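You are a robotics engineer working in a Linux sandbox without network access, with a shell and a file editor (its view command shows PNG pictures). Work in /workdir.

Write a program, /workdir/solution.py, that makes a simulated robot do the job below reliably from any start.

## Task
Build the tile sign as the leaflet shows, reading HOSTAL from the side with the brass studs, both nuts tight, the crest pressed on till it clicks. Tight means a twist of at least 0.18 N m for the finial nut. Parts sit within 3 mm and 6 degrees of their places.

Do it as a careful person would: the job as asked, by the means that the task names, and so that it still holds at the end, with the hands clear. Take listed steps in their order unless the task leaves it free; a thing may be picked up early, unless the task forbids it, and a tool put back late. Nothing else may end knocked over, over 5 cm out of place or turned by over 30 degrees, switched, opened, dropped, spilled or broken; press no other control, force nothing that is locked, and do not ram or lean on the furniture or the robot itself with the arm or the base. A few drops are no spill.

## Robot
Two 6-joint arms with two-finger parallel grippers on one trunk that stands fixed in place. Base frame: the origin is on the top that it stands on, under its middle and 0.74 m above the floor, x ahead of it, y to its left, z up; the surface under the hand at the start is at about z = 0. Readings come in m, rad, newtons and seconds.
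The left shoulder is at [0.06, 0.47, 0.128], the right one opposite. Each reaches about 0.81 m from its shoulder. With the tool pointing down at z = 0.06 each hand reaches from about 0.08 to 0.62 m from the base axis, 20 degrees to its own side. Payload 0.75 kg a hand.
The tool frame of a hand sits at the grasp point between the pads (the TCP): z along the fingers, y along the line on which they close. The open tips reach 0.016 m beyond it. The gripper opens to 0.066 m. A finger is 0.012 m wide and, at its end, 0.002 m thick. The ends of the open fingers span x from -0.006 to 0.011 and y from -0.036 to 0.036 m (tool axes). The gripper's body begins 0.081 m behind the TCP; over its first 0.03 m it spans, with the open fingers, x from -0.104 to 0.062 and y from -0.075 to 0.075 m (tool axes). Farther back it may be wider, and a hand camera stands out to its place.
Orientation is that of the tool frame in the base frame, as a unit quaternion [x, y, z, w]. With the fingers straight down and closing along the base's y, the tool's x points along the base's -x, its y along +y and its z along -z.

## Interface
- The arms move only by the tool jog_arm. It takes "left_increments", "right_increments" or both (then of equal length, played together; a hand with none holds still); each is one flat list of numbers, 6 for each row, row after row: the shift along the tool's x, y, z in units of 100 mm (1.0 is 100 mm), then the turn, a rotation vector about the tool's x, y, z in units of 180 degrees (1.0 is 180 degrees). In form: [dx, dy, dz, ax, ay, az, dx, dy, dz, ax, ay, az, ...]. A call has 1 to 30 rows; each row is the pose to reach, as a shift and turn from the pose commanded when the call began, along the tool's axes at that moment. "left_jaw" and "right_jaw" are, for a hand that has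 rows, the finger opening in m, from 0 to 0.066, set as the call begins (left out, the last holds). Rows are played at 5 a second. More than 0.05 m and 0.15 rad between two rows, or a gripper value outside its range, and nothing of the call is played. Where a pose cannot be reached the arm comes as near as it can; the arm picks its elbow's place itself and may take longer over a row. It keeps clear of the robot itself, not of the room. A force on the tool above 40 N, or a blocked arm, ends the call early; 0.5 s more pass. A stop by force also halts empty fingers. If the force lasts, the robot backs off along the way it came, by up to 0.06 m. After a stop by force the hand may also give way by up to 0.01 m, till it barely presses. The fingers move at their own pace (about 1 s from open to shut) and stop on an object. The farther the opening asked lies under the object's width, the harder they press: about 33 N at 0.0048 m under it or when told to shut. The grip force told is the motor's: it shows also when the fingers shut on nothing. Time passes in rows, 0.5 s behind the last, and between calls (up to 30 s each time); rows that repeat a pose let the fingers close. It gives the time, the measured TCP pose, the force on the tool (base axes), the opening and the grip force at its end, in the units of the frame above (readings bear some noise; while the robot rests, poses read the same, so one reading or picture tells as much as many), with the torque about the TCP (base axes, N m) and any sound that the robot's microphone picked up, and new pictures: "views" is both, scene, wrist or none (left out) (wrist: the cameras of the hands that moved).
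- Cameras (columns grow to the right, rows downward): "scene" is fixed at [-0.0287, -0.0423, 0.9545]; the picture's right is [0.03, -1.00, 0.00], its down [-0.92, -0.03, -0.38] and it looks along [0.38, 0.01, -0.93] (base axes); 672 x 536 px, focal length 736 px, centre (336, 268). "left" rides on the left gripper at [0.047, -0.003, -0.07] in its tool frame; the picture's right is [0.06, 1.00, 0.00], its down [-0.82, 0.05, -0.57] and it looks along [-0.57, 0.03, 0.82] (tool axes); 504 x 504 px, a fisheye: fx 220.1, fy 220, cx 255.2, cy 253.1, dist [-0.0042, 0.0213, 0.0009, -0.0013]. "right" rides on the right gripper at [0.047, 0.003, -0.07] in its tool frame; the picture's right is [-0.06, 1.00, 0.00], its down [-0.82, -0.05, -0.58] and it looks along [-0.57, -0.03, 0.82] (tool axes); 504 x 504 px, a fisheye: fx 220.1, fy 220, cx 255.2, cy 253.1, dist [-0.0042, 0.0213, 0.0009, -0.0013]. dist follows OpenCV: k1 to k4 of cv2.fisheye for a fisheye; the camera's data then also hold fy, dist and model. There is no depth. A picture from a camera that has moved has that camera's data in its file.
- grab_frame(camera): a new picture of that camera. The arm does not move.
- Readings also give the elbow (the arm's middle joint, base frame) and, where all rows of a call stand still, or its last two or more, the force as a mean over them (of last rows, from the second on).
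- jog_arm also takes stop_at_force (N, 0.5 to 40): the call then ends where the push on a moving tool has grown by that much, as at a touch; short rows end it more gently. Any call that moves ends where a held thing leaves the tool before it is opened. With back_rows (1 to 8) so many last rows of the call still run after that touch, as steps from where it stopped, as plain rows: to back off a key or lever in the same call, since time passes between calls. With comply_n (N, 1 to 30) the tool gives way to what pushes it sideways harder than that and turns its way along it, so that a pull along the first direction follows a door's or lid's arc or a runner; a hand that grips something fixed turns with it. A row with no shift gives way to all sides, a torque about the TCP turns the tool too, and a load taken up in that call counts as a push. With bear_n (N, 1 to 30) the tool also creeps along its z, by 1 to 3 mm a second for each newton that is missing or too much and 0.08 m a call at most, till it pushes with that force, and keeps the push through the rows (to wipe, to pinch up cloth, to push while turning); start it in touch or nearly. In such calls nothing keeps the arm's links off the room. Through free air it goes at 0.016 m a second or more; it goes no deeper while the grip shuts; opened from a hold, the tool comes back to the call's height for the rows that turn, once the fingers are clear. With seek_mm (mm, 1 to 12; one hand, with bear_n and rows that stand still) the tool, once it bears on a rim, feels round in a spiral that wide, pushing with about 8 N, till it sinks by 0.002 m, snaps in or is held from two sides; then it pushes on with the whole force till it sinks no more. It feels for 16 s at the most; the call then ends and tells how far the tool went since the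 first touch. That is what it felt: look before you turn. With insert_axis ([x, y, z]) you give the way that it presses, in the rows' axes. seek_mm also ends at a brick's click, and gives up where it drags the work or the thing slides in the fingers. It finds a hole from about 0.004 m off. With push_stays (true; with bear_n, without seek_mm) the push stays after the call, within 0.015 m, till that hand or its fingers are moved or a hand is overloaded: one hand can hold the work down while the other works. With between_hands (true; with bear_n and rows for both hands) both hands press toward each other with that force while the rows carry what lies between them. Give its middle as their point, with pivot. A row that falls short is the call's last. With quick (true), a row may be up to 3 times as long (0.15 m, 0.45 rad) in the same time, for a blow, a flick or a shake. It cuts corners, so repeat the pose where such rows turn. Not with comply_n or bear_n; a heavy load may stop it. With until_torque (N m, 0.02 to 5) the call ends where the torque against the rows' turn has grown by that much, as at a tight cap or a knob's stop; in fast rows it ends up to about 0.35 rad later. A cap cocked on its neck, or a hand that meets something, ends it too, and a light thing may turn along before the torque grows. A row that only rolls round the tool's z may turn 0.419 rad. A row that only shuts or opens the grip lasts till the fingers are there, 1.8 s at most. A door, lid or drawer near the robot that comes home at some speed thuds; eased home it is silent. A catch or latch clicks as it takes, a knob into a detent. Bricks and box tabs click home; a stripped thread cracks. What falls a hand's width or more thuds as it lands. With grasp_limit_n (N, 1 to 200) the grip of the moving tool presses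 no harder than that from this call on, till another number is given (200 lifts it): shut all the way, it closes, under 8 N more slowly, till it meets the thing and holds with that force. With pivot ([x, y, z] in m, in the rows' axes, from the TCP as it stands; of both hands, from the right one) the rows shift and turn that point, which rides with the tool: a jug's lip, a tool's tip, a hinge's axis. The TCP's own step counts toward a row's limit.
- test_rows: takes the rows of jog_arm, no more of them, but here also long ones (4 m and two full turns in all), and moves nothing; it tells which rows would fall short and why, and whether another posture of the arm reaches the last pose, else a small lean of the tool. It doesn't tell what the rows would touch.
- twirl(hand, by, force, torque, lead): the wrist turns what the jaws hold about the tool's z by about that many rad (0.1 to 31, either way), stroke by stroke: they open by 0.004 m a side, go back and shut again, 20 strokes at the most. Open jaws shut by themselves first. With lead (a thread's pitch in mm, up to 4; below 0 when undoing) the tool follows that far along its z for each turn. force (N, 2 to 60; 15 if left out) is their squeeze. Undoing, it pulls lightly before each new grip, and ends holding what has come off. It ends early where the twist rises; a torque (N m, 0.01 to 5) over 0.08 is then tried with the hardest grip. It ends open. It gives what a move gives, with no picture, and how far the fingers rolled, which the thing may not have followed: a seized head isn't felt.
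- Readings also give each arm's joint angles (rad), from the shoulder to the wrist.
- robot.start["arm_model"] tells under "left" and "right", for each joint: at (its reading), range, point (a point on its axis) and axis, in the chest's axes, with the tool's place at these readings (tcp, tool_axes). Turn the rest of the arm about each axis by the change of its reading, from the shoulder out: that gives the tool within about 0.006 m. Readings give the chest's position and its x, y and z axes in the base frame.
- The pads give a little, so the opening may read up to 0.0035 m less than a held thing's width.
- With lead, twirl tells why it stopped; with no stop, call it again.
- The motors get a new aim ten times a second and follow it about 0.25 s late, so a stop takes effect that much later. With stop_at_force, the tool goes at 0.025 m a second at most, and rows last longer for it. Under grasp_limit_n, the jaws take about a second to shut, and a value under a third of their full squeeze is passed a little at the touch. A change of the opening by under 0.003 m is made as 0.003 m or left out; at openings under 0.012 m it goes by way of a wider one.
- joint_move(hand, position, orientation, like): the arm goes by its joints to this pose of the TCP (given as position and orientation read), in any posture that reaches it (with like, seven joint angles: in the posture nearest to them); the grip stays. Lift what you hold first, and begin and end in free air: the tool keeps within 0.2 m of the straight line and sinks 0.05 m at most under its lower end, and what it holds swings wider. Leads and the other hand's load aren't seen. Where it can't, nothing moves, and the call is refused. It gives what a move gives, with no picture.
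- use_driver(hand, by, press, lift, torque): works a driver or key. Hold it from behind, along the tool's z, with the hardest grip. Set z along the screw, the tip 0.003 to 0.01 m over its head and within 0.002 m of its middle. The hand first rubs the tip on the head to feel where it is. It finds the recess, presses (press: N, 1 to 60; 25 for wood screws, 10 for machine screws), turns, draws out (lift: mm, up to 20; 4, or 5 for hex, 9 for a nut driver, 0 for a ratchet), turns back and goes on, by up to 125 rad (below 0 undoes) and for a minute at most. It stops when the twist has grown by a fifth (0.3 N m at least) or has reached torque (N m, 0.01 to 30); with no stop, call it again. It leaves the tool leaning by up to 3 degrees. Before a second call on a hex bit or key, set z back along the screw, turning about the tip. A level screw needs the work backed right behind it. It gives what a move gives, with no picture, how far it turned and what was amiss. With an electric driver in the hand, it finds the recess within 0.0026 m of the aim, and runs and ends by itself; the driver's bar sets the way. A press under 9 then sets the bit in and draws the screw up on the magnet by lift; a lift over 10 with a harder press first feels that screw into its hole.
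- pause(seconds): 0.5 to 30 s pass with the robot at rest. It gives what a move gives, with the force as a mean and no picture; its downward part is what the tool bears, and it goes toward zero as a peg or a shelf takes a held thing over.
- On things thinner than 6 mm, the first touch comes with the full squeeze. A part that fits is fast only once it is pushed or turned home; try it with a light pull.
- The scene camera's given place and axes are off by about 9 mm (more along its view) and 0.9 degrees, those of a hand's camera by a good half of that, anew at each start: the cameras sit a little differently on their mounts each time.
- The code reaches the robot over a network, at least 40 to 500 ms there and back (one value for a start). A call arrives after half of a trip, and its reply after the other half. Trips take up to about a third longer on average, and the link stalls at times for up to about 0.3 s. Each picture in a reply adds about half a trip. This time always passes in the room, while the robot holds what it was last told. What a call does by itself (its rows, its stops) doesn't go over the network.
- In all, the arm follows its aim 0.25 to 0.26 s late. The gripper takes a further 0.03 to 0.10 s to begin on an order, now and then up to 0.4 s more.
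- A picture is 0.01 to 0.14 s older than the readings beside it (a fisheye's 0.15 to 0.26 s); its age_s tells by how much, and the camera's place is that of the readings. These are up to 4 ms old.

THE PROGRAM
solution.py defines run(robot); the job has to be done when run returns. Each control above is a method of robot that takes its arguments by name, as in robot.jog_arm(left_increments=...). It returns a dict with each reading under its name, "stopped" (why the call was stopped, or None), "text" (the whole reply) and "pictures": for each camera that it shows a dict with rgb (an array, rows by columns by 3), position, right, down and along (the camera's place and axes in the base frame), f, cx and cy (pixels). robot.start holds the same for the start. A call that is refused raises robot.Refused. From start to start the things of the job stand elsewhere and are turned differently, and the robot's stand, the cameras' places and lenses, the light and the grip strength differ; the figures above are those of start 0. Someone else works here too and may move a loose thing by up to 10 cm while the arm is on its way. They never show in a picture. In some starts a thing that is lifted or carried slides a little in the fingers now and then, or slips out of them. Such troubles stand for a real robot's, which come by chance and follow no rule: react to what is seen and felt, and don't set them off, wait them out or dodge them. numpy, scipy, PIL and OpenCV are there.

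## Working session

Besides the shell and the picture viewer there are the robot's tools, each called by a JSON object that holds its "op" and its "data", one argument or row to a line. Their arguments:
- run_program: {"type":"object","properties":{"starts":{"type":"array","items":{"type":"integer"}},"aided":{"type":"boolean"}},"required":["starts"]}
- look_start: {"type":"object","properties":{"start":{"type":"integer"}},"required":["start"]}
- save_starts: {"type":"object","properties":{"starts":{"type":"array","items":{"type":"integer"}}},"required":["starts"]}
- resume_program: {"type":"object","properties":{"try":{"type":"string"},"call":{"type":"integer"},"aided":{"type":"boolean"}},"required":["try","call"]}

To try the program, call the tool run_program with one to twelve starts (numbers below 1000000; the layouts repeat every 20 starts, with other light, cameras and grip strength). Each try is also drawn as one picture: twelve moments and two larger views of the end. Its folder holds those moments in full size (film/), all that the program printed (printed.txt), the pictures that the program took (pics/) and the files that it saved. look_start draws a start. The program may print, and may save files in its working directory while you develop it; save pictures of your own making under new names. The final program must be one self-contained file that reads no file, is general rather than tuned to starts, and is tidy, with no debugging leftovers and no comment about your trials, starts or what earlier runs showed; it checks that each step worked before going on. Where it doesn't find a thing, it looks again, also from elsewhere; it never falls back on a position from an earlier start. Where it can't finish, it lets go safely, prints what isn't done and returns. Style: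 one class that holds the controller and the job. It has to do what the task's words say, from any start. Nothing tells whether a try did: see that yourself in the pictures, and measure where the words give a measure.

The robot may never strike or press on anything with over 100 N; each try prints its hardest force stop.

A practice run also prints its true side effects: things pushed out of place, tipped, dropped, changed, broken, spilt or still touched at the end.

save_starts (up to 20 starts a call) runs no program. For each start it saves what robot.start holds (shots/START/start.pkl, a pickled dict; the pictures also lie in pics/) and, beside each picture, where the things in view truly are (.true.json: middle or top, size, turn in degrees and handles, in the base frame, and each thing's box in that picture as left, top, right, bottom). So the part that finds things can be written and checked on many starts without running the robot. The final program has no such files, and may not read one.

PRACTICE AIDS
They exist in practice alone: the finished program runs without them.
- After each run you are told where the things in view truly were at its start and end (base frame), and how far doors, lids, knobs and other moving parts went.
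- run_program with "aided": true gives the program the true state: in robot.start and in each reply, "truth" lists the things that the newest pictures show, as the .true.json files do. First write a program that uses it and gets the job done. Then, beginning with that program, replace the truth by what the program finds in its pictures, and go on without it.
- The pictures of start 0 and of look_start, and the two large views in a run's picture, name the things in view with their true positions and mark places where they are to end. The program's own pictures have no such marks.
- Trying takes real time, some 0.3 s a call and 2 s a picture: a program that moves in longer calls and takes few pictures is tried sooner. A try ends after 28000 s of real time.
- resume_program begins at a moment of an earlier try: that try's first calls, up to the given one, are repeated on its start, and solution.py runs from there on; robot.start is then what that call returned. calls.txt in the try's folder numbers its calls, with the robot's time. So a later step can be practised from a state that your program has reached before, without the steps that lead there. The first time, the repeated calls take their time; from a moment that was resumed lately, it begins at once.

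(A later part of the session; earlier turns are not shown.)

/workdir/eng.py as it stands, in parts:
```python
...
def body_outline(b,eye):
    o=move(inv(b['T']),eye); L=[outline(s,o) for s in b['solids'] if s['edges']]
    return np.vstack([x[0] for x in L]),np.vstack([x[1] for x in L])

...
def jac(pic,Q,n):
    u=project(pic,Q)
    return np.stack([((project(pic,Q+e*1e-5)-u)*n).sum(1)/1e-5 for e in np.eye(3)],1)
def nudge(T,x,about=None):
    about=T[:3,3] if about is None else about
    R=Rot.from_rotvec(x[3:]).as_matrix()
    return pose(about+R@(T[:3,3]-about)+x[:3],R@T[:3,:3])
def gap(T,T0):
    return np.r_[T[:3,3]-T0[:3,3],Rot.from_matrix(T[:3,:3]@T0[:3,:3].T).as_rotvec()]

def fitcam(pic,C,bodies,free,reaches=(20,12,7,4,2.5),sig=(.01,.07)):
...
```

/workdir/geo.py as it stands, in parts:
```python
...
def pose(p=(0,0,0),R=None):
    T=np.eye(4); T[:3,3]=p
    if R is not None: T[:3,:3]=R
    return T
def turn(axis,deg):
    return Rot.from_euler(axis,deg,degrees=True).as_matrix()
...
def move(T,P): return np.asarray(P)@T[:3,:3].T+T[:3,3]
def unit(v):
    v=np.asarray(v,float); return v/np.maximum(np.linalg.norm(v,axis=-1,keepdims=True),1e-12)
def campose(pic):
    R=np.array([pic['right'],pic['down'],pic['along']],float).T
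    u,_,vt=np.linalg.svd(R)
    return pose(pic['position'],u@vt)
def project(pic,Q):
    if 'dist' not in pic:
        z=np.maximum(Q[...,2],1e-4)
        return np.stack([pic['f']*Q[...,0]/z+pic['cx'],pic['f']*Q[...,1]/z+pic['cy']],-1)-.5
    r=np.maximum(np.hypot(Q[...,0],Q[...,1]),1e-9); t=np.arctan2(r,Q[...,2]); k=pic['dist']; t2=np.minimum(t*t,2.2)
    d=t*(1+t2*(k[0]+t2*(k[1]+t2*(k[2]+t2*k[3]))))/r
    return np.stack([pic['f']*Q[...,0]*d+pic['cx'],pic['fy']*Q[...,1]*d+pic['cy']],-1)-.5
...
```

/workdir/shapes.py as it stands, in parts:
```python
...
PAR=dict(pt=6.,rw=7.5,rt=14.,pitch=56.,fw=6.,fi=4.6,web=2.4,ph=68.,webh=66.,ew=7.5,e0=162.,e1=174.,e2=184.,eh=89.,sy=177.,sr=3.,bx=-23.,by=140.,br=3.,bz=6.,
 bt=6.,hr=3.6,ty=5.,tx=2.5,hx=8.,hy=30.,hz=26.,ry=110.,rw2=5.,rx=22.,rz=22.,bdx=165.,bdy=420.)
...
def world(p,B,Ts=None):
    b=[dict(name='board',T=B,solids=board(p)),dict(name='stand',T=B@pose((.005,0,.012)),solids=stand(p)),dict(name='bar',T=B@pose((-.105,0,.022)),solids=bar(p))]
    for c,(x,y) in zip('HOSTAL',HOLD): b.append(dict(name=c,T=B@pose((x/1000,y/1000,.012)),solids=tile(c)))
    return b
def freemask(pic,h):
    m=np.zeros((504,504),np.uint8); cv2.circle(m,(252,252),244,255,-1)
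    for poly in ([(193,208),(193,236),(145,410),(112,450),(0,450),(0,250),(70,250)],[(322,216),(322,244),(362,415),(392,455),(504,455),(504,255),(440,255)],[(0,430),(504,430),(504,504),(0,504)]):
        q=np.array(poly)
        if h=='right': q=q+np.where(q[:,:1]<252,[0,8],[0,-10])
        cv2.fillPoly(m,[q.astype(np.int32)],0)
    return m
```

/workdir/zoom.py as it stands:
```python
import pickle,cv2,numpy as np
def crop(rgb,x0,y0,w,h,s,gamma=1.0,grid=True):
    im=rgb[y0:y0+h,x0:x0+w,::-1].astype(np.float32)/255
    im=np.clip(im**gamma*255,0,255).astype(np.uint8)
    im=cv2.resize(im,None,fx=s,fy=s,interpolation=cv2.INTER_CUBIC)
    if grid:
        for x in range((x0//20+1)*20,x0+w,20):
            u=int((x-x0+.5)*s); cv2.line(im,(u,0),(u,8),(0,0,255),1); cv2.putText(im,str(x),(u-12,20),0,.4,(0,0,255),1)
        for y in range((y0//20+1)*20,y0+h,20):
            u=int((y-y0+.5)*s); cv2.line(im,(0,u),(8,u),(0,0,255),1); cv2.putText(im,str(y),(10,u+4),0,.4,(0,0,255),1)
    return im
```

View /workdir/v/a.jpg

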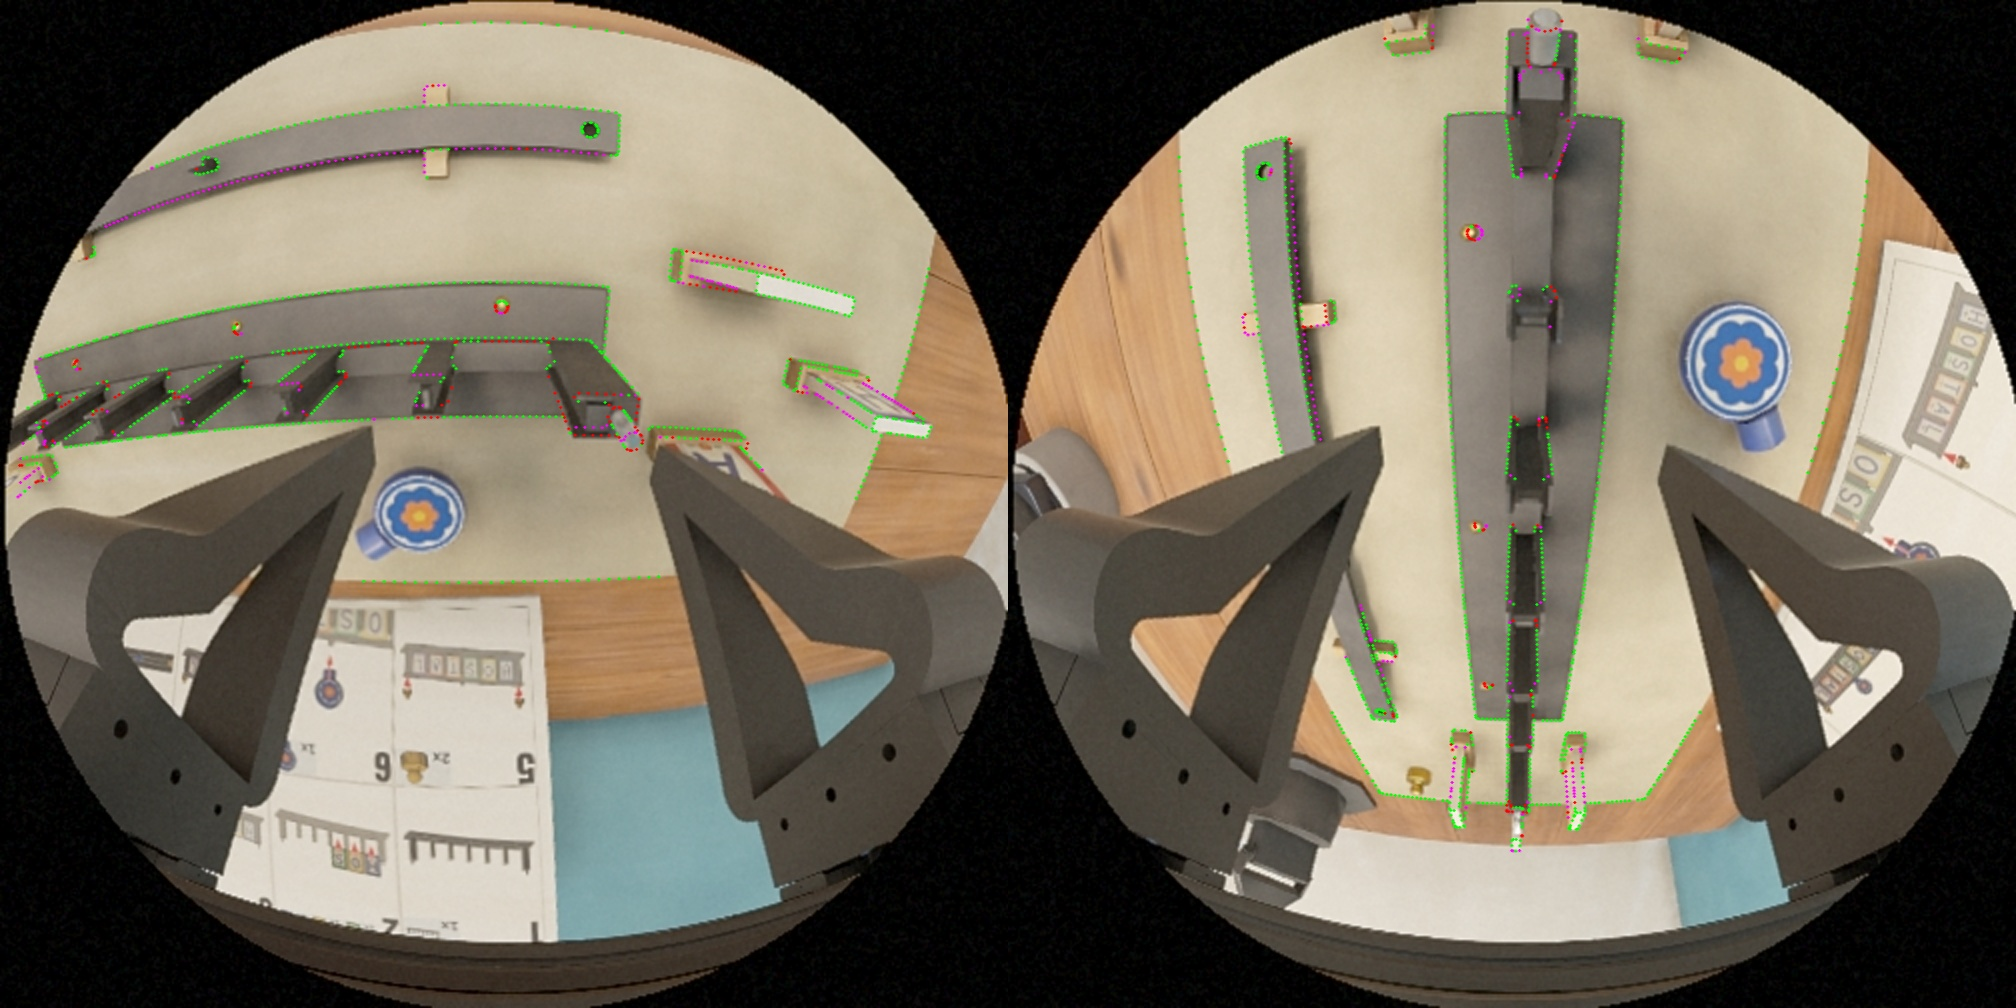

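```bash
cd /workdir; cat > ba.py <<'EOF'
from shapes import *
import pickle,time
def ba(views,PAR,worldf,its=6,fixed=(),reach=3,prior=3.):
    p=dict(PAR); names=[k for k in p if k not in fixed]; 
    for it in range(its):
        W=worldf(p); Wd=[worldf({**p,k:p[k]+.01}) for k in names]
        n=len(names); H=np.eye(n)/prior**2; g=np.array([(p[k]-PAR[k])/prior**2 for k in names]); tot=[];bk=[]
        for v in views:
            pic,free=v['pic'],v['free']
            v['C'],E=fitcam(pic,v['C'],W,free,(reach,),sig=(1,1)); C=v['C']; v['E']=E
            def pts(Wx):
                out=np.zeros((len(E['k']),3))
                for k,b in enumerate(Wx):
                    m=E['k']==k
                    if m.any(): out[m]=move(b['T'],body_outline(b,C[:3,3])[0][E['i'][m]])
                return out
            P=pts(W); Q=move(inv(C),P); r=((project(pic,Q)-E['uv'])*E['n']).sum(1)-E['d']
            G=jac(pic,Q,E['n'])@C[:3,:3].T; Jc=-np.c_[G,np.cross(P-C[:3,3],G)]
            Jp=np.stack([((pts(Wx)-P)*G).sum(1)/.01 for Wx in Wd],1)
            w=E['ok']/(1+(r/.8)**2)**(1 if it<its-2 else 2)
            A=np.linalg.inv((Jc.T*w)@Jc); Jr=Jp-Jc@(A@((Jc.T*w)@Jp))
            H+=(Jr.T*w)@Jr; g+=(Jr.T*w)@r; tot.append(abs(r[E['ok']]))
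        x=-np.linalg.solve(H,g)
        for k,d in zip(names,x): p[k]+=d
        tot=np.concatenate(tot); print(it,len(tot),np.median(tot).round(3),np.mean(tot<.7).round(3))
    sd=np.sqrt(np.diag(np.linalg.inv(H)))
    print(' '.join(f'{k}={p[k]:.2f}({s:.2f})' for k,s in zip(names,sd)))
    return p
if __name__=='__main__':
    L=pickle.load(open('runs/003_start0/log.pkl','rb')); cams=pickle.load(open('cams0.pkl','rb'))
    views=[dict(pic=L[i][3]['pictures'][L[i][0]],C=C,free=freemask(None,L[i][0])) for i,C in cams.items()]
    B=pose((.351,-.013,0),turn('z',.2))
    import shapes
    shapes.outline0=outline
    p=ba(views,PAR,lambda p:world(p,B),fixed=('bdy',))
    pickle.dump((p,[v['C'] for v in views]),open('ba0.pkl','wb'))
EOF
python3 ba.py
cat > solution.py <<'EOF'
import numpy as np, pickle, time
from scipy.spatial.transform import Rotation as Rot

def run(robot):
    log=[]
    cmd={}
    for h in ('left','right'):
        cmd[h]=(np.array(robot.start[h+'_position']),Rot.from_quat(robot.start[h+'_orientation']).as_matrix())
    def tool(yaw,tilt=0,tdir=0):
        R=np.diag([-1.,1,-1])
        R=Rot.from_euler('z',yaw,degrees=True).as_matrix()@R
        a=np.radians(tdir)
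        return Rot.from_rotvec(np.radians(tilt)*np.array([np.sin(a),-np.cos(a),0])).as_matrix()@R
    def go(h,p,R,views=None,jaw=None):
        p0,R0=cmd[h]; p=np.array(p,float)
        d=R0.T@(p-p0); w=Rot.from_matrix(R0.T@R).as_rotvec()
        n=int(max(2,np.ceil(np.linalg.norm(d)/0.03),np.ceil(np.linalg.norm(w)/0.12)))
        rows=[np.r_[d*k/n*10,w*k/n/np.pi] for k in range(1,n+1)]
        rows+= [rows[-1]]*3
        kw={h+'_increments':[float(x) for x in np.ravel(rows)]}
        if views: kw['views']=views
        if jaw is not None: kw[h+'_jaw']=jaw
        r=robot.jog_arm(**kw)
        cmd[h]=(p,R)
        if r['stopped']: print(len(log),r['stopped'])
        log.append((h,p,R,dict(r)))
        return r
    # start 14: stand (.367,-.091); lying nut (.162,-.076); nut (.405,.247); crest (.462,.129)
    go('left',[0.25,0.33,0.25],tool(0),'wrist')
    go('right',[0.25,-0.25,0.25],tool(0),'wrist')
    for j in (.066,.05,.035,.02,.008,0.0):
        go('right',[0.22,-0.40,0.07],tool(0),'both',jaw=j)
    for j in (.066,.05,.035,.02,.008,0.0):
        go('left',[0.22,0.18,0.07],tool(0),'wrist',jaw=j)
    go('left',[0.25,0.2,0.2],tool(0),jaw=.066)
    go('right',[0.2,-0.3,0.15],tool(0),'wrist',jaw=.066)
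    go('right',[0.162,-0.076,0.12],tool(0),'wrist')
    go('right',[0.162,-0.076,0.06],tool(0),'wrist')
    go('right',[0.162,-0.076,0.06],tool(60),'wrist')
    go('right',[0.162,-0.076,0.06],tool(130),'wrist')
    go('right',[0.162,-0.076,0.06],tool(0))
    go('right',[0.162,-0.076,0.06],tool(-60),'wrist')
    go('right',[0.25,-0.11,0.09],tool(0),'wrist')
    go('right',[0.25,-0.11,0.09],tool(0,30,0),'wrist')
    go('right',[0.25,-0.23,0.09],tool(0,30,0),'wrist')
    go('right',[0.33,-0.26,0.15],tool(0,30,0),'wrist')
    go('right',[0.367,-0.23,0.16],tool(90,30,90),'wrist')
    go('right',[0.367,-0.18,0.13],tool(90,30,90),'wrist')
    go('right',[0.367,-0.12,0.12],tool(90,30,90),'wrist')
    go('right',[0.3,-0.3,0.25],tool(0))
    go('left',[0.462,0.129,0.16],tool(0),'wrist')
    go('left',[0.462,0.129,0.08],tool(-60),'wrist')
    go('left',[0.462,0.129,0.08],tool(-90,20,-90),'wrist')
    go('left',[0.462,0.129,0.08],tool(-150),'wrist')
    go('left',[0.462,0.129,0.16],tool(-90))
    go('left',[0.42,0.247,0.13],tool(-90),'wrist')
    go('left',[0.42,0.25,0.075],tool(-90),'wrist')
    go('left',[0.42,0.27,0.075],tool(-90,35,-90),'wrist')
    go('left',[0.42,0.30,0.075],tool(-90,45,-90),'wrist')
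    pickle.dump(log,open('log.pkl','wb'))
EOF
```

```text
0 18151 0.241 0.825
1 18114 0.175 0.882
2 18232 0.171 0.889
3 18283 0.172 0.891
4 18335 0.173 0.89
5 18335 0.171 0.892
pt=6.74(0.08) rw=7.29(0.03) rt=15.29(0.13) pitch=56.02(0.04) fw=5.93(0.05) fi=4.76(0.08) web=2.40(3.00) ph=72.48(0.21) webh=66.00(3.00) ew=7.26(0.05) e0=162.23(0.11) e1=175.43(0.34) e2=183.82(0.10) eh=91.77(0.12) sy=177.12(0.08) sr=2.53(0.06) bx=-25.10(0.08) by=140.02(0.13) br=1.74(0.06) bz=7.56(0.23) bt=5.60(0.08) hr=3.70(0.06) ty=4.94(0.16) tx=2.28(0.12) hx=8.59(0.04) hy=29.67(0.06) hz=25.33(0.11) ry=109.99(0.09) rw2=5.04(0.11) rx=22.84(0.09) rz=21.28(0.18) bdx=164.72(0.05)
```

{"op": "run_program", "data": {
  "starts": [14],
  "aided": true
}}

```text
start 14: the program ran to its end; ended at 112 s after 39 calls; force stops 0; side effects: none; picture: runs/004_start14/film.png
truly, at the start (base frame, m): sign stand middle [0.367, -0.091, 0.067], turned -90.0 degrees; blue letter tile middle [0.366, 0.249, 0.05], turned -90.0 degrees; yellow letter tile middle [0.417, -0.346, 0.05], turned -90.0 degrees; green letter tile middle [0.367, -0.431, 0.05], turned -90.0 degrees; orange letter tile middle [0.316, 0.164, 0.05], turned -90.0 degrees; red letter tile middle [0.416, 0.164, 0.05], turned -90.0 degrees; purple letter tile middle [0.317, -0.346, 0.05], turned -90.0 degrees; top bar middle [0.257, -0.091, 0.032], turned -90.0 degrees; finial nut middle [0.405, 0.247, 0.027], turned 29.0 degrees; finial nut middle [0.162, -0.076, 0.011], turned -78.0 degrees; flower crest middle [0.462, 0.129, 0.022], turned 96.0 degrees; beige work board middle [0.362, -0.091, 0.013], turned -90.0 degrees; tile sign leaflet middle [0.64, -0.1, 0.133], turned -90.0 degrees
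truly, at the end (base frame, m): sign stand middle [0.367, -0.091, 0.067], turned -90.0 degrees; blue letter tile middle [0.367, 0.249, 0.05], turned -89.0 degrees; yellow letter tile middle [0.417, -0.346, 0.05], turned -90.0 degrees; green letter tile middle [0.367, -0.431, 0.05], turned -90.0 degrees; orange letter tile middle [0.316, 0.164, 0.05], turned -90.0 degrees; red letter tile middle [0.416, 0.172, 0.055], turned -90.0 degrees; purple letter tile middle [0.317, -0.346, 0.05], turned -90.0 degrees; top bar middle [0.257, -0.091, 0.032], turned -90.0 degrees; finial nut middle [0.405, 0.247, 0.027], turned 29.0 degrees; finial nut middle [0.162, -0.076, 0.011], turned -78.0 degrees; flower crest middle [0.462, 0.128, 0.022], turned 96.0 degrees; beige work board middle [0.362, -0.091, 0.013], turned -90.0 degrees; tile sign leaflet middle [0.64, -0.1, 0.133], turned -90.0 degrees
```

```bash
cd /workdir; cat > t3.py <<'EOF'
from shapes import *
from zoom import crop
import pickle,time
L=pickle.load(open('runs/004_start14/log.pkl','rb'))
p,_=pickle.load(open('ba0.pkl','rb'))
B=pose((.362,-.091,0),turn('z',.0)); W=world(p,B)
ims=[];out={}
for i,(h,_,R,r) in enumerate(L):
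    if h not in r['pictures'] or r[h+'_opening']<.06: continue
    pic=r['pictures'][h]; t=time.time()
    C,E=fitcam(pic,campose(pic),W,freemask(pic,h),(22,18,12,7,4,2.5))
    g=gap(C,campose(pic)); out[i]=C
    print(i,h,np.round(g[:3]*1000,1),np.round(np.degrees(g[3:]),1),len(E['ok']),np.mean(E['ok']&(abs(E['r'])<1)).round(2),round(time.time()-t,2))
pickle.dump(out,open('cams14.pkl','wb'))
g=lambda i:L[i][3]['pictures'][L[i][0]]['rgb']
ims=[]
for i in (17,18,19,21,23,27,31,32,33,36,37,38):
    im=crop(g(i),130,60,250,250,2,.7); cv2.putText(im,str(i),(30,50),0,.8,(0,0,255),2); ims.append(im)
cv2.imwrite('v/a.jpg',np.vstack([np.hstack(ims[k*4:k*4+4]) for k in range(3)]))
EOF
python3 t3.py
```

```text
0 left [5.2 1.9 0.2] [ 1.  -0.8  1.4] 679 0.8 0.17
1 right [-3.8 -4.2  0. ] [0.2 0.9 0.2] 1121 0.87 0.18
2 right [-4.4 -4.3 -0.2] [ 0.4  0.5 -0.4] 470 0.85 0.1
8 left [ 3.7  2.1 -0.6] [ 0.2 -1.   0.6] 555 0.65 0.1
15 right [-4.3 -4.  -0.5] [ 0.1  0.9 -0.2] 930 0.89 0.13
16 right [-2.  -5.6  0.2] [-0.2  1.3 -0.2] 823 0.91 0.13
17 right [-1.6 -6.2  1.2] [-0.2  1.4 -0.4] 704 0.83 0.12
18 right [ 3.5 -7.7 -0.2] [-0.2  0.8 -0.3] 784 0.81 0.13
19 right [ 6.5 -2.9 -1.5] [ 0.1  0.3 -0.4] 268 0.74 0.08
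21 right [-3.3 -1.3 -0.6] [ 0.2  1.4 -0.5] 688 0.86 0.12
22 right [-3.5 -5.9 -0.6] [ 0.   0.8 -0.3] 861 0.89 0.13
23 right [-2.9 -7.  -3.2] [-0.6  1.1 -0.6] 1013 0.79 0.14
24 right [-3.7 -7.1 -2.9] [-0.5  1.2 -0.6] 944 0.8 0.15
25 right [-4.2 -6.1 -2.7] [-0.2  1.  -0.3] 1203 0.85 0.17
26 right [ 4.1 -4.9 -1.5] [ 0.6 -0.4 -0.7] 967 0.81 0.18
27 right [ 4.3 -5.3 -1.3] [ 0.5 -0.4 -0.8] 852 0.78 0.17
28 right [ 4.6 -5.8 -1.6] [ 0.4 -0.3 -0.8] 794 0.78 0.15
30 left [ 2.3  0.6 -0.8] [ 0.7 -1.1  1.4] 642 0.76 0.12
31 left [ 3.8 -2.6  1.1] [ 1.2 -0.8  1.4] 402 0.67 0.1
32 left [ 2.8 -4.5  0.4] [ 1.  -0.1  0.9] 623 0.64 0.15
33 left [ 0.1 -5.9 -0.6] [ 1.1 -0.6  1.1] 837 0.77 0.14
35 left [ 3.3 -4.1  0.8] [ 1.1 -0.8  1. ] 862 0.73 0.19
36 left [ 3.3 -4.1  0.5] [ 0.9 -0.7  0.8] 694 0.7 0.17
37 left [ 1.4 -3.4  0.5] [1.2 0.6 0.4] 547 0.71 0.17
38 left [ 0.7 -3.3  0.4] [1.2 1.  0.2] 561 0.71 0.17
```

View /workdir/v/a.jpg

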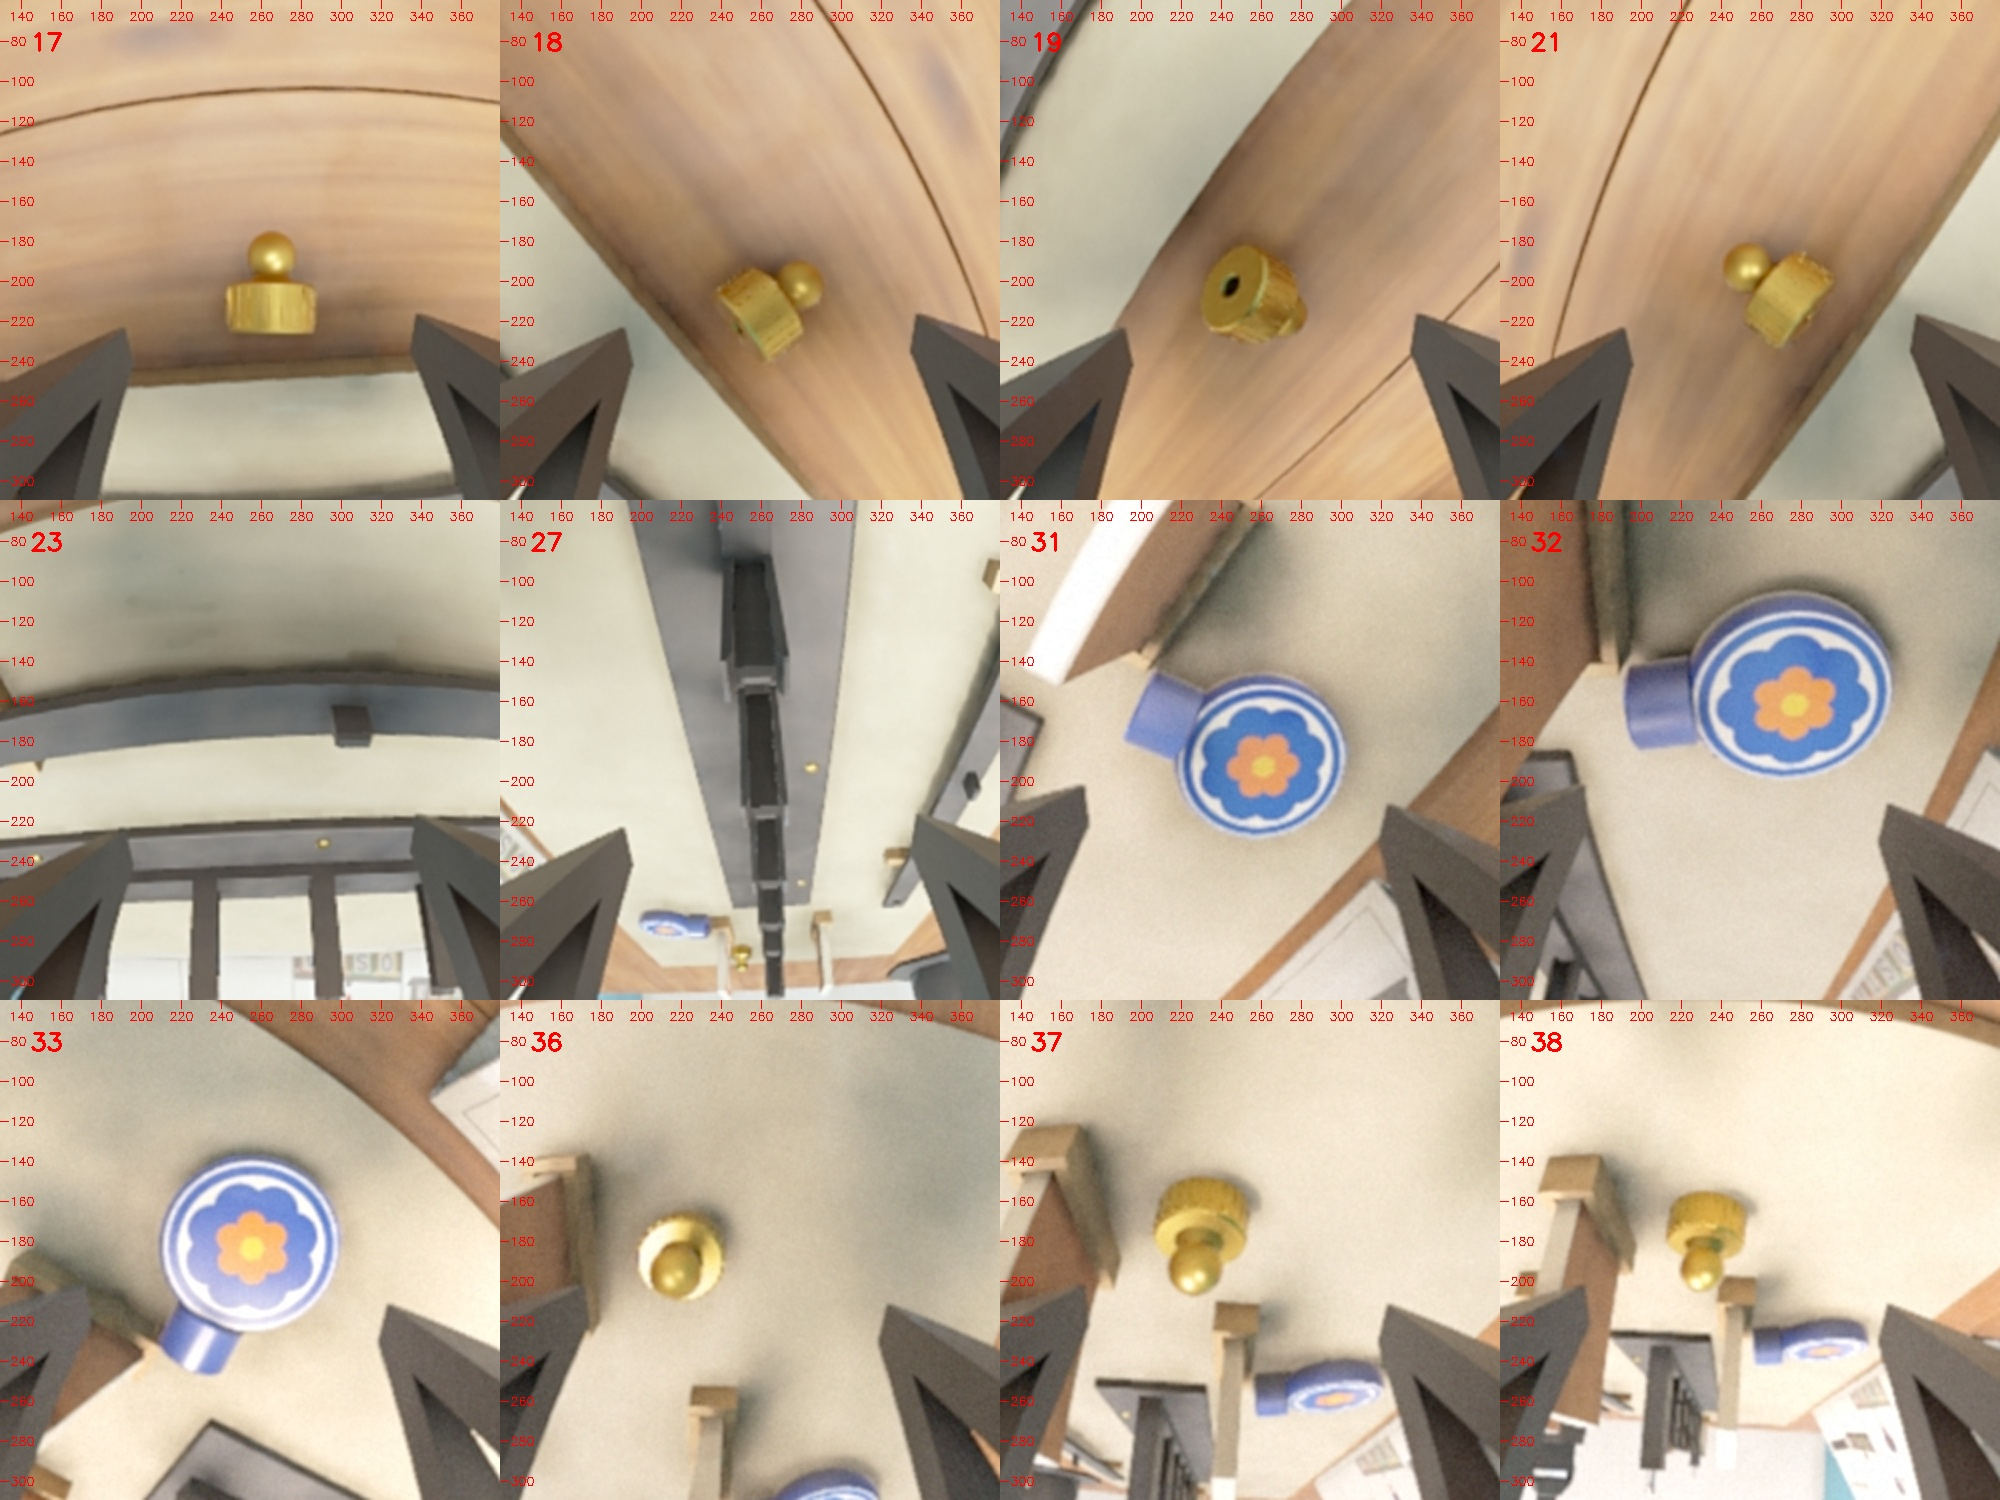

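```bash
cd /workdir; cat > t4.py <<'EOF'
from shapes import *
from zoom import crop
import pickle
from scipy.optimize import least_squares
np.set_printoptions(suppress=True,precision=2,linewidth=160)
def fkf(m,chest):
    at=np.array(m['at']);P=np.array(m['point'])+chest;A=unit(np.array(m['axis'])); u,_,vt=np.linalg.svd(np.array(m['tool_axes']).T)
    T0=pose(np.array(m['tcp'])+chest,u@vt)
    def fk(q):
        T=np.eye(4)
        for j in(0,1,3,4,5,6):
            R=Rot.from_rotvec(A[j]*(q[j]-at[j])).as_matrix(); T=T@pose(P[j]-R@P[j],R)
        return T@T0
    return fk
for s,run in((0,'003_start0'),(14,'004_start14')):
    L=pickle.load(open(f'runs/{run}/log.pkl','rb')); cams=pickle.load(open(f'cams{s}.pkl','rb')); S=pickle.load(open(f'shots/{s}/start.pkl','rb'))
    if s==0: cams=dict(zip(cams,pickle.load(open('ba0.pkl','rb'))[1]))
    for h in('left','right'):
        fk=fkf(S['arm_model'][h],np.array([0,0,.128])); idx=[i for i in cams if L[i][0]==h]
        if len(idx)<5: continue
        Q=[np.array(L[i][3][h+'_joint angles']) for i in idx]
        TT=[pose(L[i][3][h+'_position'],Rot.from_quat(L[i][3][h+'_orientation']).as_matrix()) for i in idx]
        print(s,h,'fk-read',np.abs([gap(fk(q),T)*1000 for q,T in zip(Q,TT)]).max(0))
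        M=inv(TT[0])@campose(L[idx[0]][3]['pictures'][h]); print(M[:3,3]*1000,Rot.from_matrix(M[:3,:3]).as_rotvec(degrees=True))
        def res(x):
            o=np.insert(x[:6],2,0); r=[]
            for i,q,T in zip(idx,Q,TT):
                C=fk(q+o)@inv(fk(q))@T@nudge(M,x[6:12]); g=gap(cams[i],C); r.append(np.r_[g[:3]*1000,np.degrees(g[3:])*4])
            return np.r_[np.ravel(r),x[:6]/.05,x[6:9]/.005,x[9:12]/.01]
        f=least_squares(res,np.zeros(12)); print('off deg',np.degrees(f.x[:6]),'cam',f.x[6:9]*1000,np.degrees(f.x[9:]))
        r=f.fun[:-12].reshape(-1,6)/[1,1,1,4,4,4]; print(np.c_[idx,r][:14]); print('rms',r.std(0))
L=pickle.load(open('runs/004_start14/log.pkl','rb'))
g=lambda i:L[i][3]['pictures'][L[i][0]]['rgb']
cv2.imwrite('v/a.jpg',np.vstack([np.hstack([crop(g(i),0,170,504,300,2,.5) for i in r]) for r in((2,4),(5,7))]))
print([L[i][3]['right_opening'] for i in range(2,8)])
EOF
python3 t4.py
```

```text
0 left fk-read [0.62 0.49 0.43 2.53 2.52 1.72]
[ 47.48  -3.12 -70.12] [-28.11 -26.59  83.58]
off deg [-0.21  1.08 -0.78 -1.43  1.84 -2.48] cam [ 1.94 -0.06 -6.12] [0.32 0.71 0.12]
[[ 1.    0.11  0.83  0.03 -0.11  0.02 -0.05]
 [ 2.    0.46  0.47  0.01  0.03  0.15 -0.1 ]
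 [ 3.   -0.22 -0.39  0.54 -0.03  0.01 -0.01]
 [ 4.    0.46 -0.68  0.25  0.07  0.07  0.08]
 [ 5.    0.47 -1.25  1.08  0.08  0.06  0.03]
 [ 6.    0.62 -1.32  0.96  0.1   0.06  0.1 ]
 [ 7.   -0.28 -0.51  0.32 -0.04 -0.07 -0.12]
 [ 8.   -0.01 -0.54  0.37  0.    0.02  0.15]
 [ 9.    0.29 -0.34  1.05 -0.02  0.07  0.06]
 [12.    0.33 -0.28  0.49  0.09  0.15  0.04]
 [13.    0.77  0.79 -1.53 -0.04  0.1   0.04]
 [14.    0.74  0.74 -1.17  0.03  0.09  0.05]
 [15.    0.78 -0.51 -1.49  0.12  0.11 -0.09]
 [16.    0.95 -0.2  -1.5   0.2   0.12 -0.15]]
rms [0.41 1.25 0.96 0.07 0.11 0.08]
14 left fk-read [0.7  0.41 0.57 2.85 2.22 3.5 ]
[ 46.63  -2.96 -69.77] [-27.96 -26.39  83.67]
off deg [ 0.46  0.24 -0.16 -1.3  -0.18  1.78] cam [-2.49  3.68 -0.83] [ 0.03 -0.08 -0.1 ]
[[ 0.    0.84 -0.64  0.12  0.09  0.11 -0.13]
 [ 8.    0.26  0.32 -0.01 -0.17  0.01 -0.12]
 [30.   -0.53 -0.11  0.39 -0.01 -0.18 -0.07]
 [31.    0.11  0.41  1.53  0.21  0.13  0.31]
 [32.    0.61 -0.53  0.17 -0.    0.03  0.03]
 [33.    1.65 -0.54 -0.94  0.12  0.45 -0.08]
 [35.   -0.15 -0.08  0.21 -0.05 -0.06  0.1 ]
 [36.    0.26  0.27  0.05 -0.05 -0.08 -0.08]
 [37.   -0.66 -0.44 -0.24  0.14 -0.06  0.1 ]
 [38.   -1.16 -0.83 -0.34  0.09 -0.14  0.15]]
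rms [0.77 0.42 0.6  0.11 0.17 0.14]
14 right fk-read [0.69 0.67 0.59 1.61 2.03 3.09]
[ 47.06   2.84 -70.09] [-26.71 -28.48  90.22]
off deg [-0.6  -0.14  0.55  1.07 -0.36 -0.8 ] cam [ 3.53 -4.03 -1.12] [0.36 0.09 0.01]
[[ 1.   -0.3   1.04  0.35 -0.09  0.01 -0.03]
 [ 2.    1.05 -0.07  0.53  0.02 -0.02 -0.04]
 [15.    0.05  0.72 -0.15 -0.14 -0.06  0.02]
 [16.   -0.36 -0.3  -0.28  0.02  0.03 -0.09]
 [17.    0.1  -0.39  0.7   0.06  0.24 -0.06]
 [18.    0.48 -1.01 -0.31 -0.03  0.19  0.05]
 [19.   -0.   -0.58 -0.43 -0.17 -0.17 -0.02]
 [21.    0.16 -0.43 -0.75 -0.05  0.09 -0.  ]
 [22.   -1.31 -0.13 -0.75  0.08 -0.31 -0.09]
 [23.    0.   -0.13 -0.51 -0.05 -0.06 -0.03]
 [24.    0.35 -0.2  -0.07  0.05  0.04 -0.03]
 [25.    0.17  0.23  0.01  0.04 -0.03  0.2 ]
 [26.    0.04  0.21  0.79  0.1  -0.05 -0.01]
 [27.    0.16 -0.11  0.76  0.04 -0.1  -0.02]]
rms [0.48 0.48 0.54 0.08 0.13 0.07]
[0.0661, 0.0502, 0.035, 0.0201, 0.008, 0.0]
```

View /workdir/v/a.jpg

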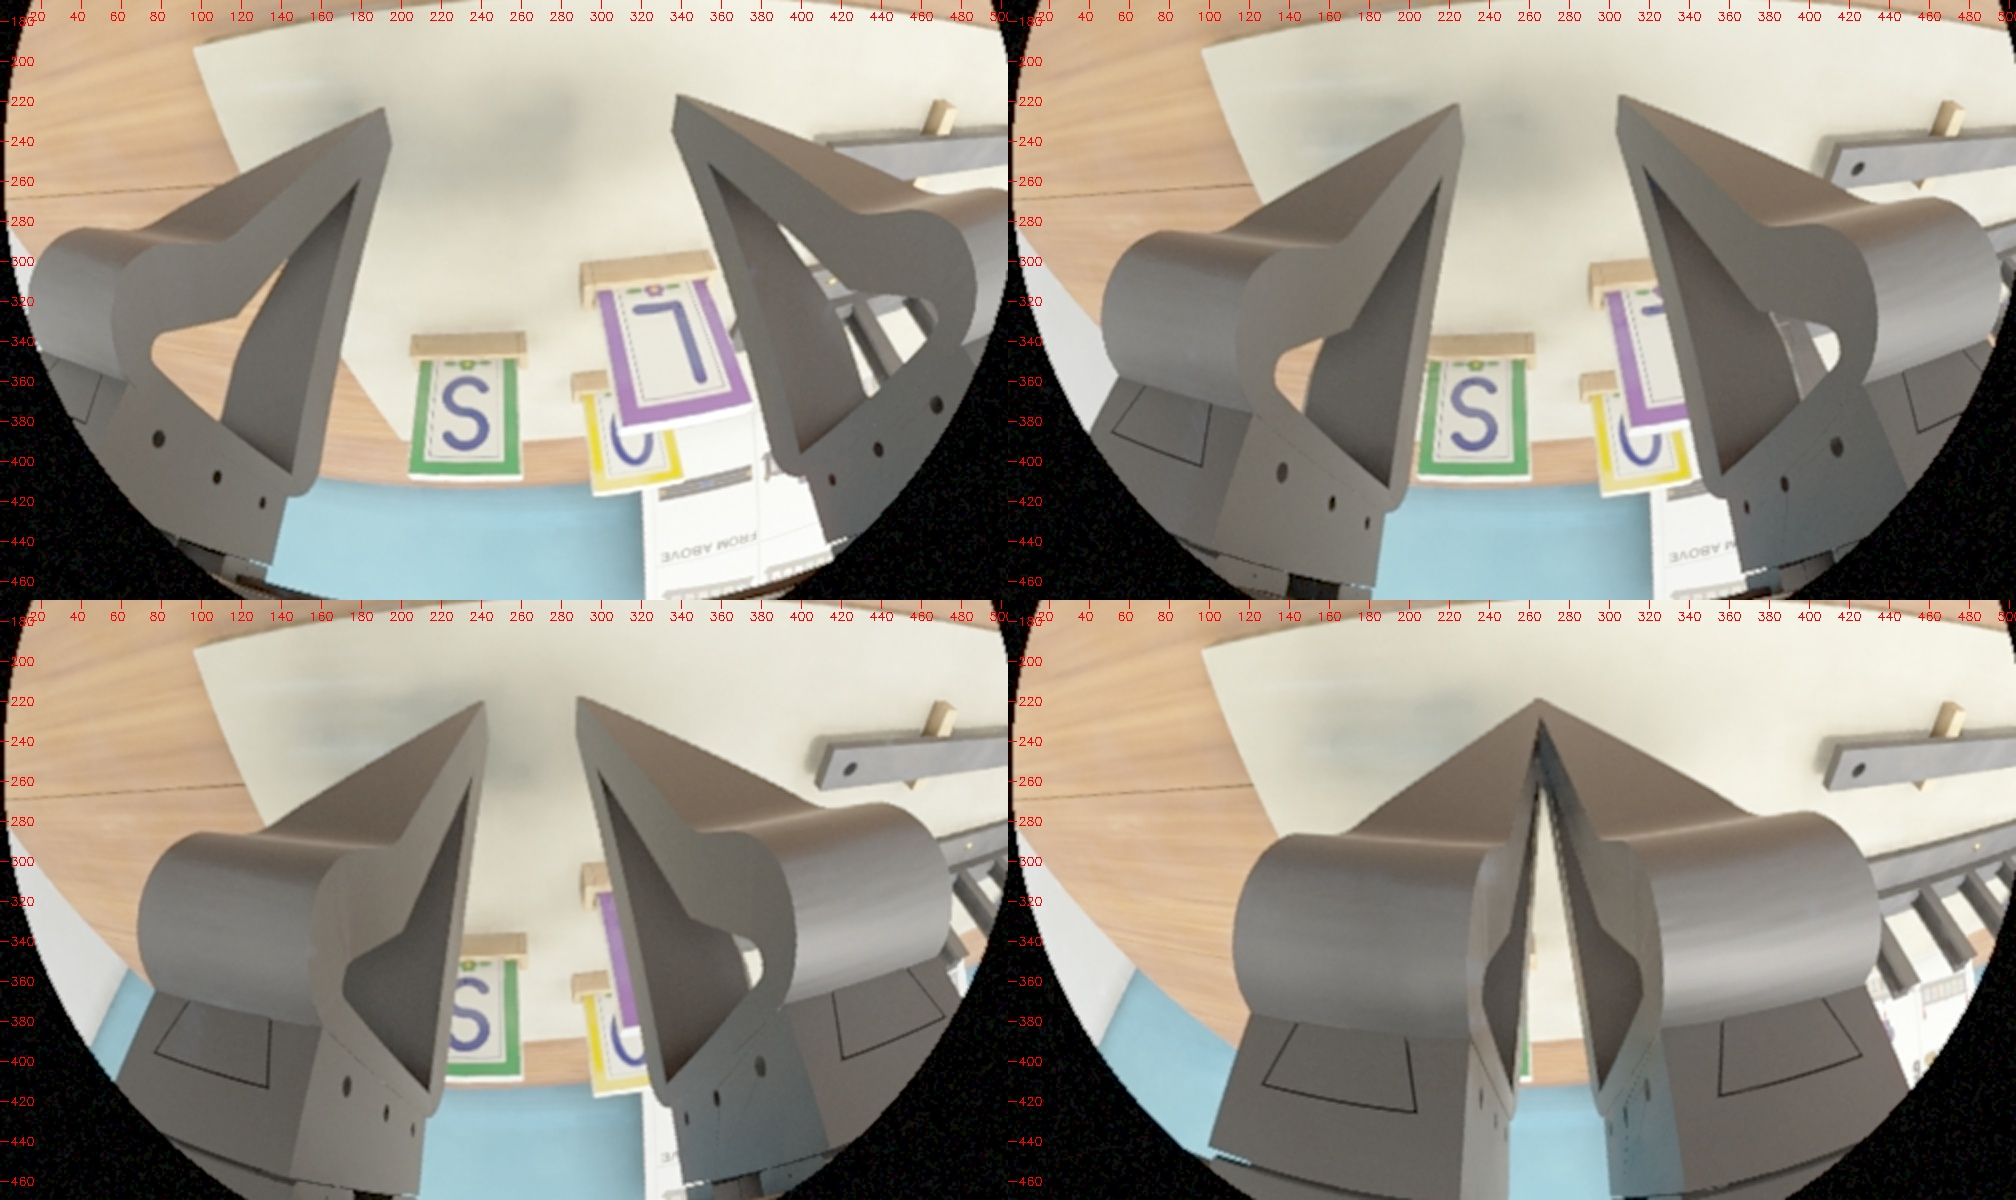

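```bash
cd /workdir; cat > t5.py <<'EOF'
from shapes import *
import pickle
from scipy.optimize import least_squares
np.set_printoptions(suppress=True,precision=2,linewidth=160)
def TT(r,h): return pose(r[h+'_position'],Rot.from_quat(r[h+'_orientation']).as_matrix())
L=pickle.load(open('runs/004_start14/log.pkl','rb'))
pic=L[2][3]['pictures']['right']; M=nudge(inv(TT(L[2][3],'right'))@campose(pic),np.r_[.00353,-.00403,-.00112,np.radians([.36,.09,.01])])
obs={'A':[(66,1,338,217),(35,1,306,217),(20,1,289,218),(0,1,265,219),(66,-1,191,224),(35,-1,224.5,221),(20,-1,241,220)],
'B':[(66,1,335.5,235),(35,1,304.5,235),(20,1,287.5,236),(66,-1,195,242),(35,-1,227,239),(20,-1,243,238)],
'C':[(66,1,388,398),(35,1,349,412),(20,1,327,417),(0,1,298,418),(66,-1,157,413),(35,-1,197,420),(20,-1,218,423),(0,-1,253,422)],
'D':[(66,1,456,262),(35,1,425,272),(20,1,408,273),(0,1,382,279),(66,-1,72,285),(35,-1,111,286),(20,-1,131,286),(0,-1,163,286)],
'E':[(35,1,475,272),(20,1,450,274),(0,1,415,278),(66,-1,35,287),(35,-1,68,288),(20,-1,92,290),(0,-1,136,289)],
'F':[(35,1,497,320),(20,1,475,320),(0,1,436,330),(66,-1,13,315),(35,-1,46,325),(20,-1,68,332),(0,-1,112,340)],
'G':[(0,1,448,445),(0,-1,100,442),(20,-1,58,415),(20,1,490,390)]}
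for k,o in obs.items():
    o=np.array(o,float)
    def res(x):
        P=np.c_[np.full(len(o),x[0]),o[:,1]*(o[:,0]/2+x[1]),np.full(len(o),x[2])]/1000
        return (project(pic,move(inv(M),P))-o[:,2:]).ravel()
    f=least_squares(res,[0,5,-10.]); print(k,f.x,f.fun.std())
EOF
python3 t5.py
```

```text
A [ 8.09  0.32 14.75] 0.3605222408831074
B [-1.27  0.28 14.83] 0.4494330975059942
C [-25.66   7.38 -56.06] 1.8062177854958703
D [ 14.52  28.22 -32.9 ] 2.4007062485469124
E [ 27.66  23.72 -48.27] 2.0969223145543814
F [ 25.75  24.39 -57.73] 3.7490670823730974
G [ 23.33  21.1  -71.69] 8.359854425319734
```

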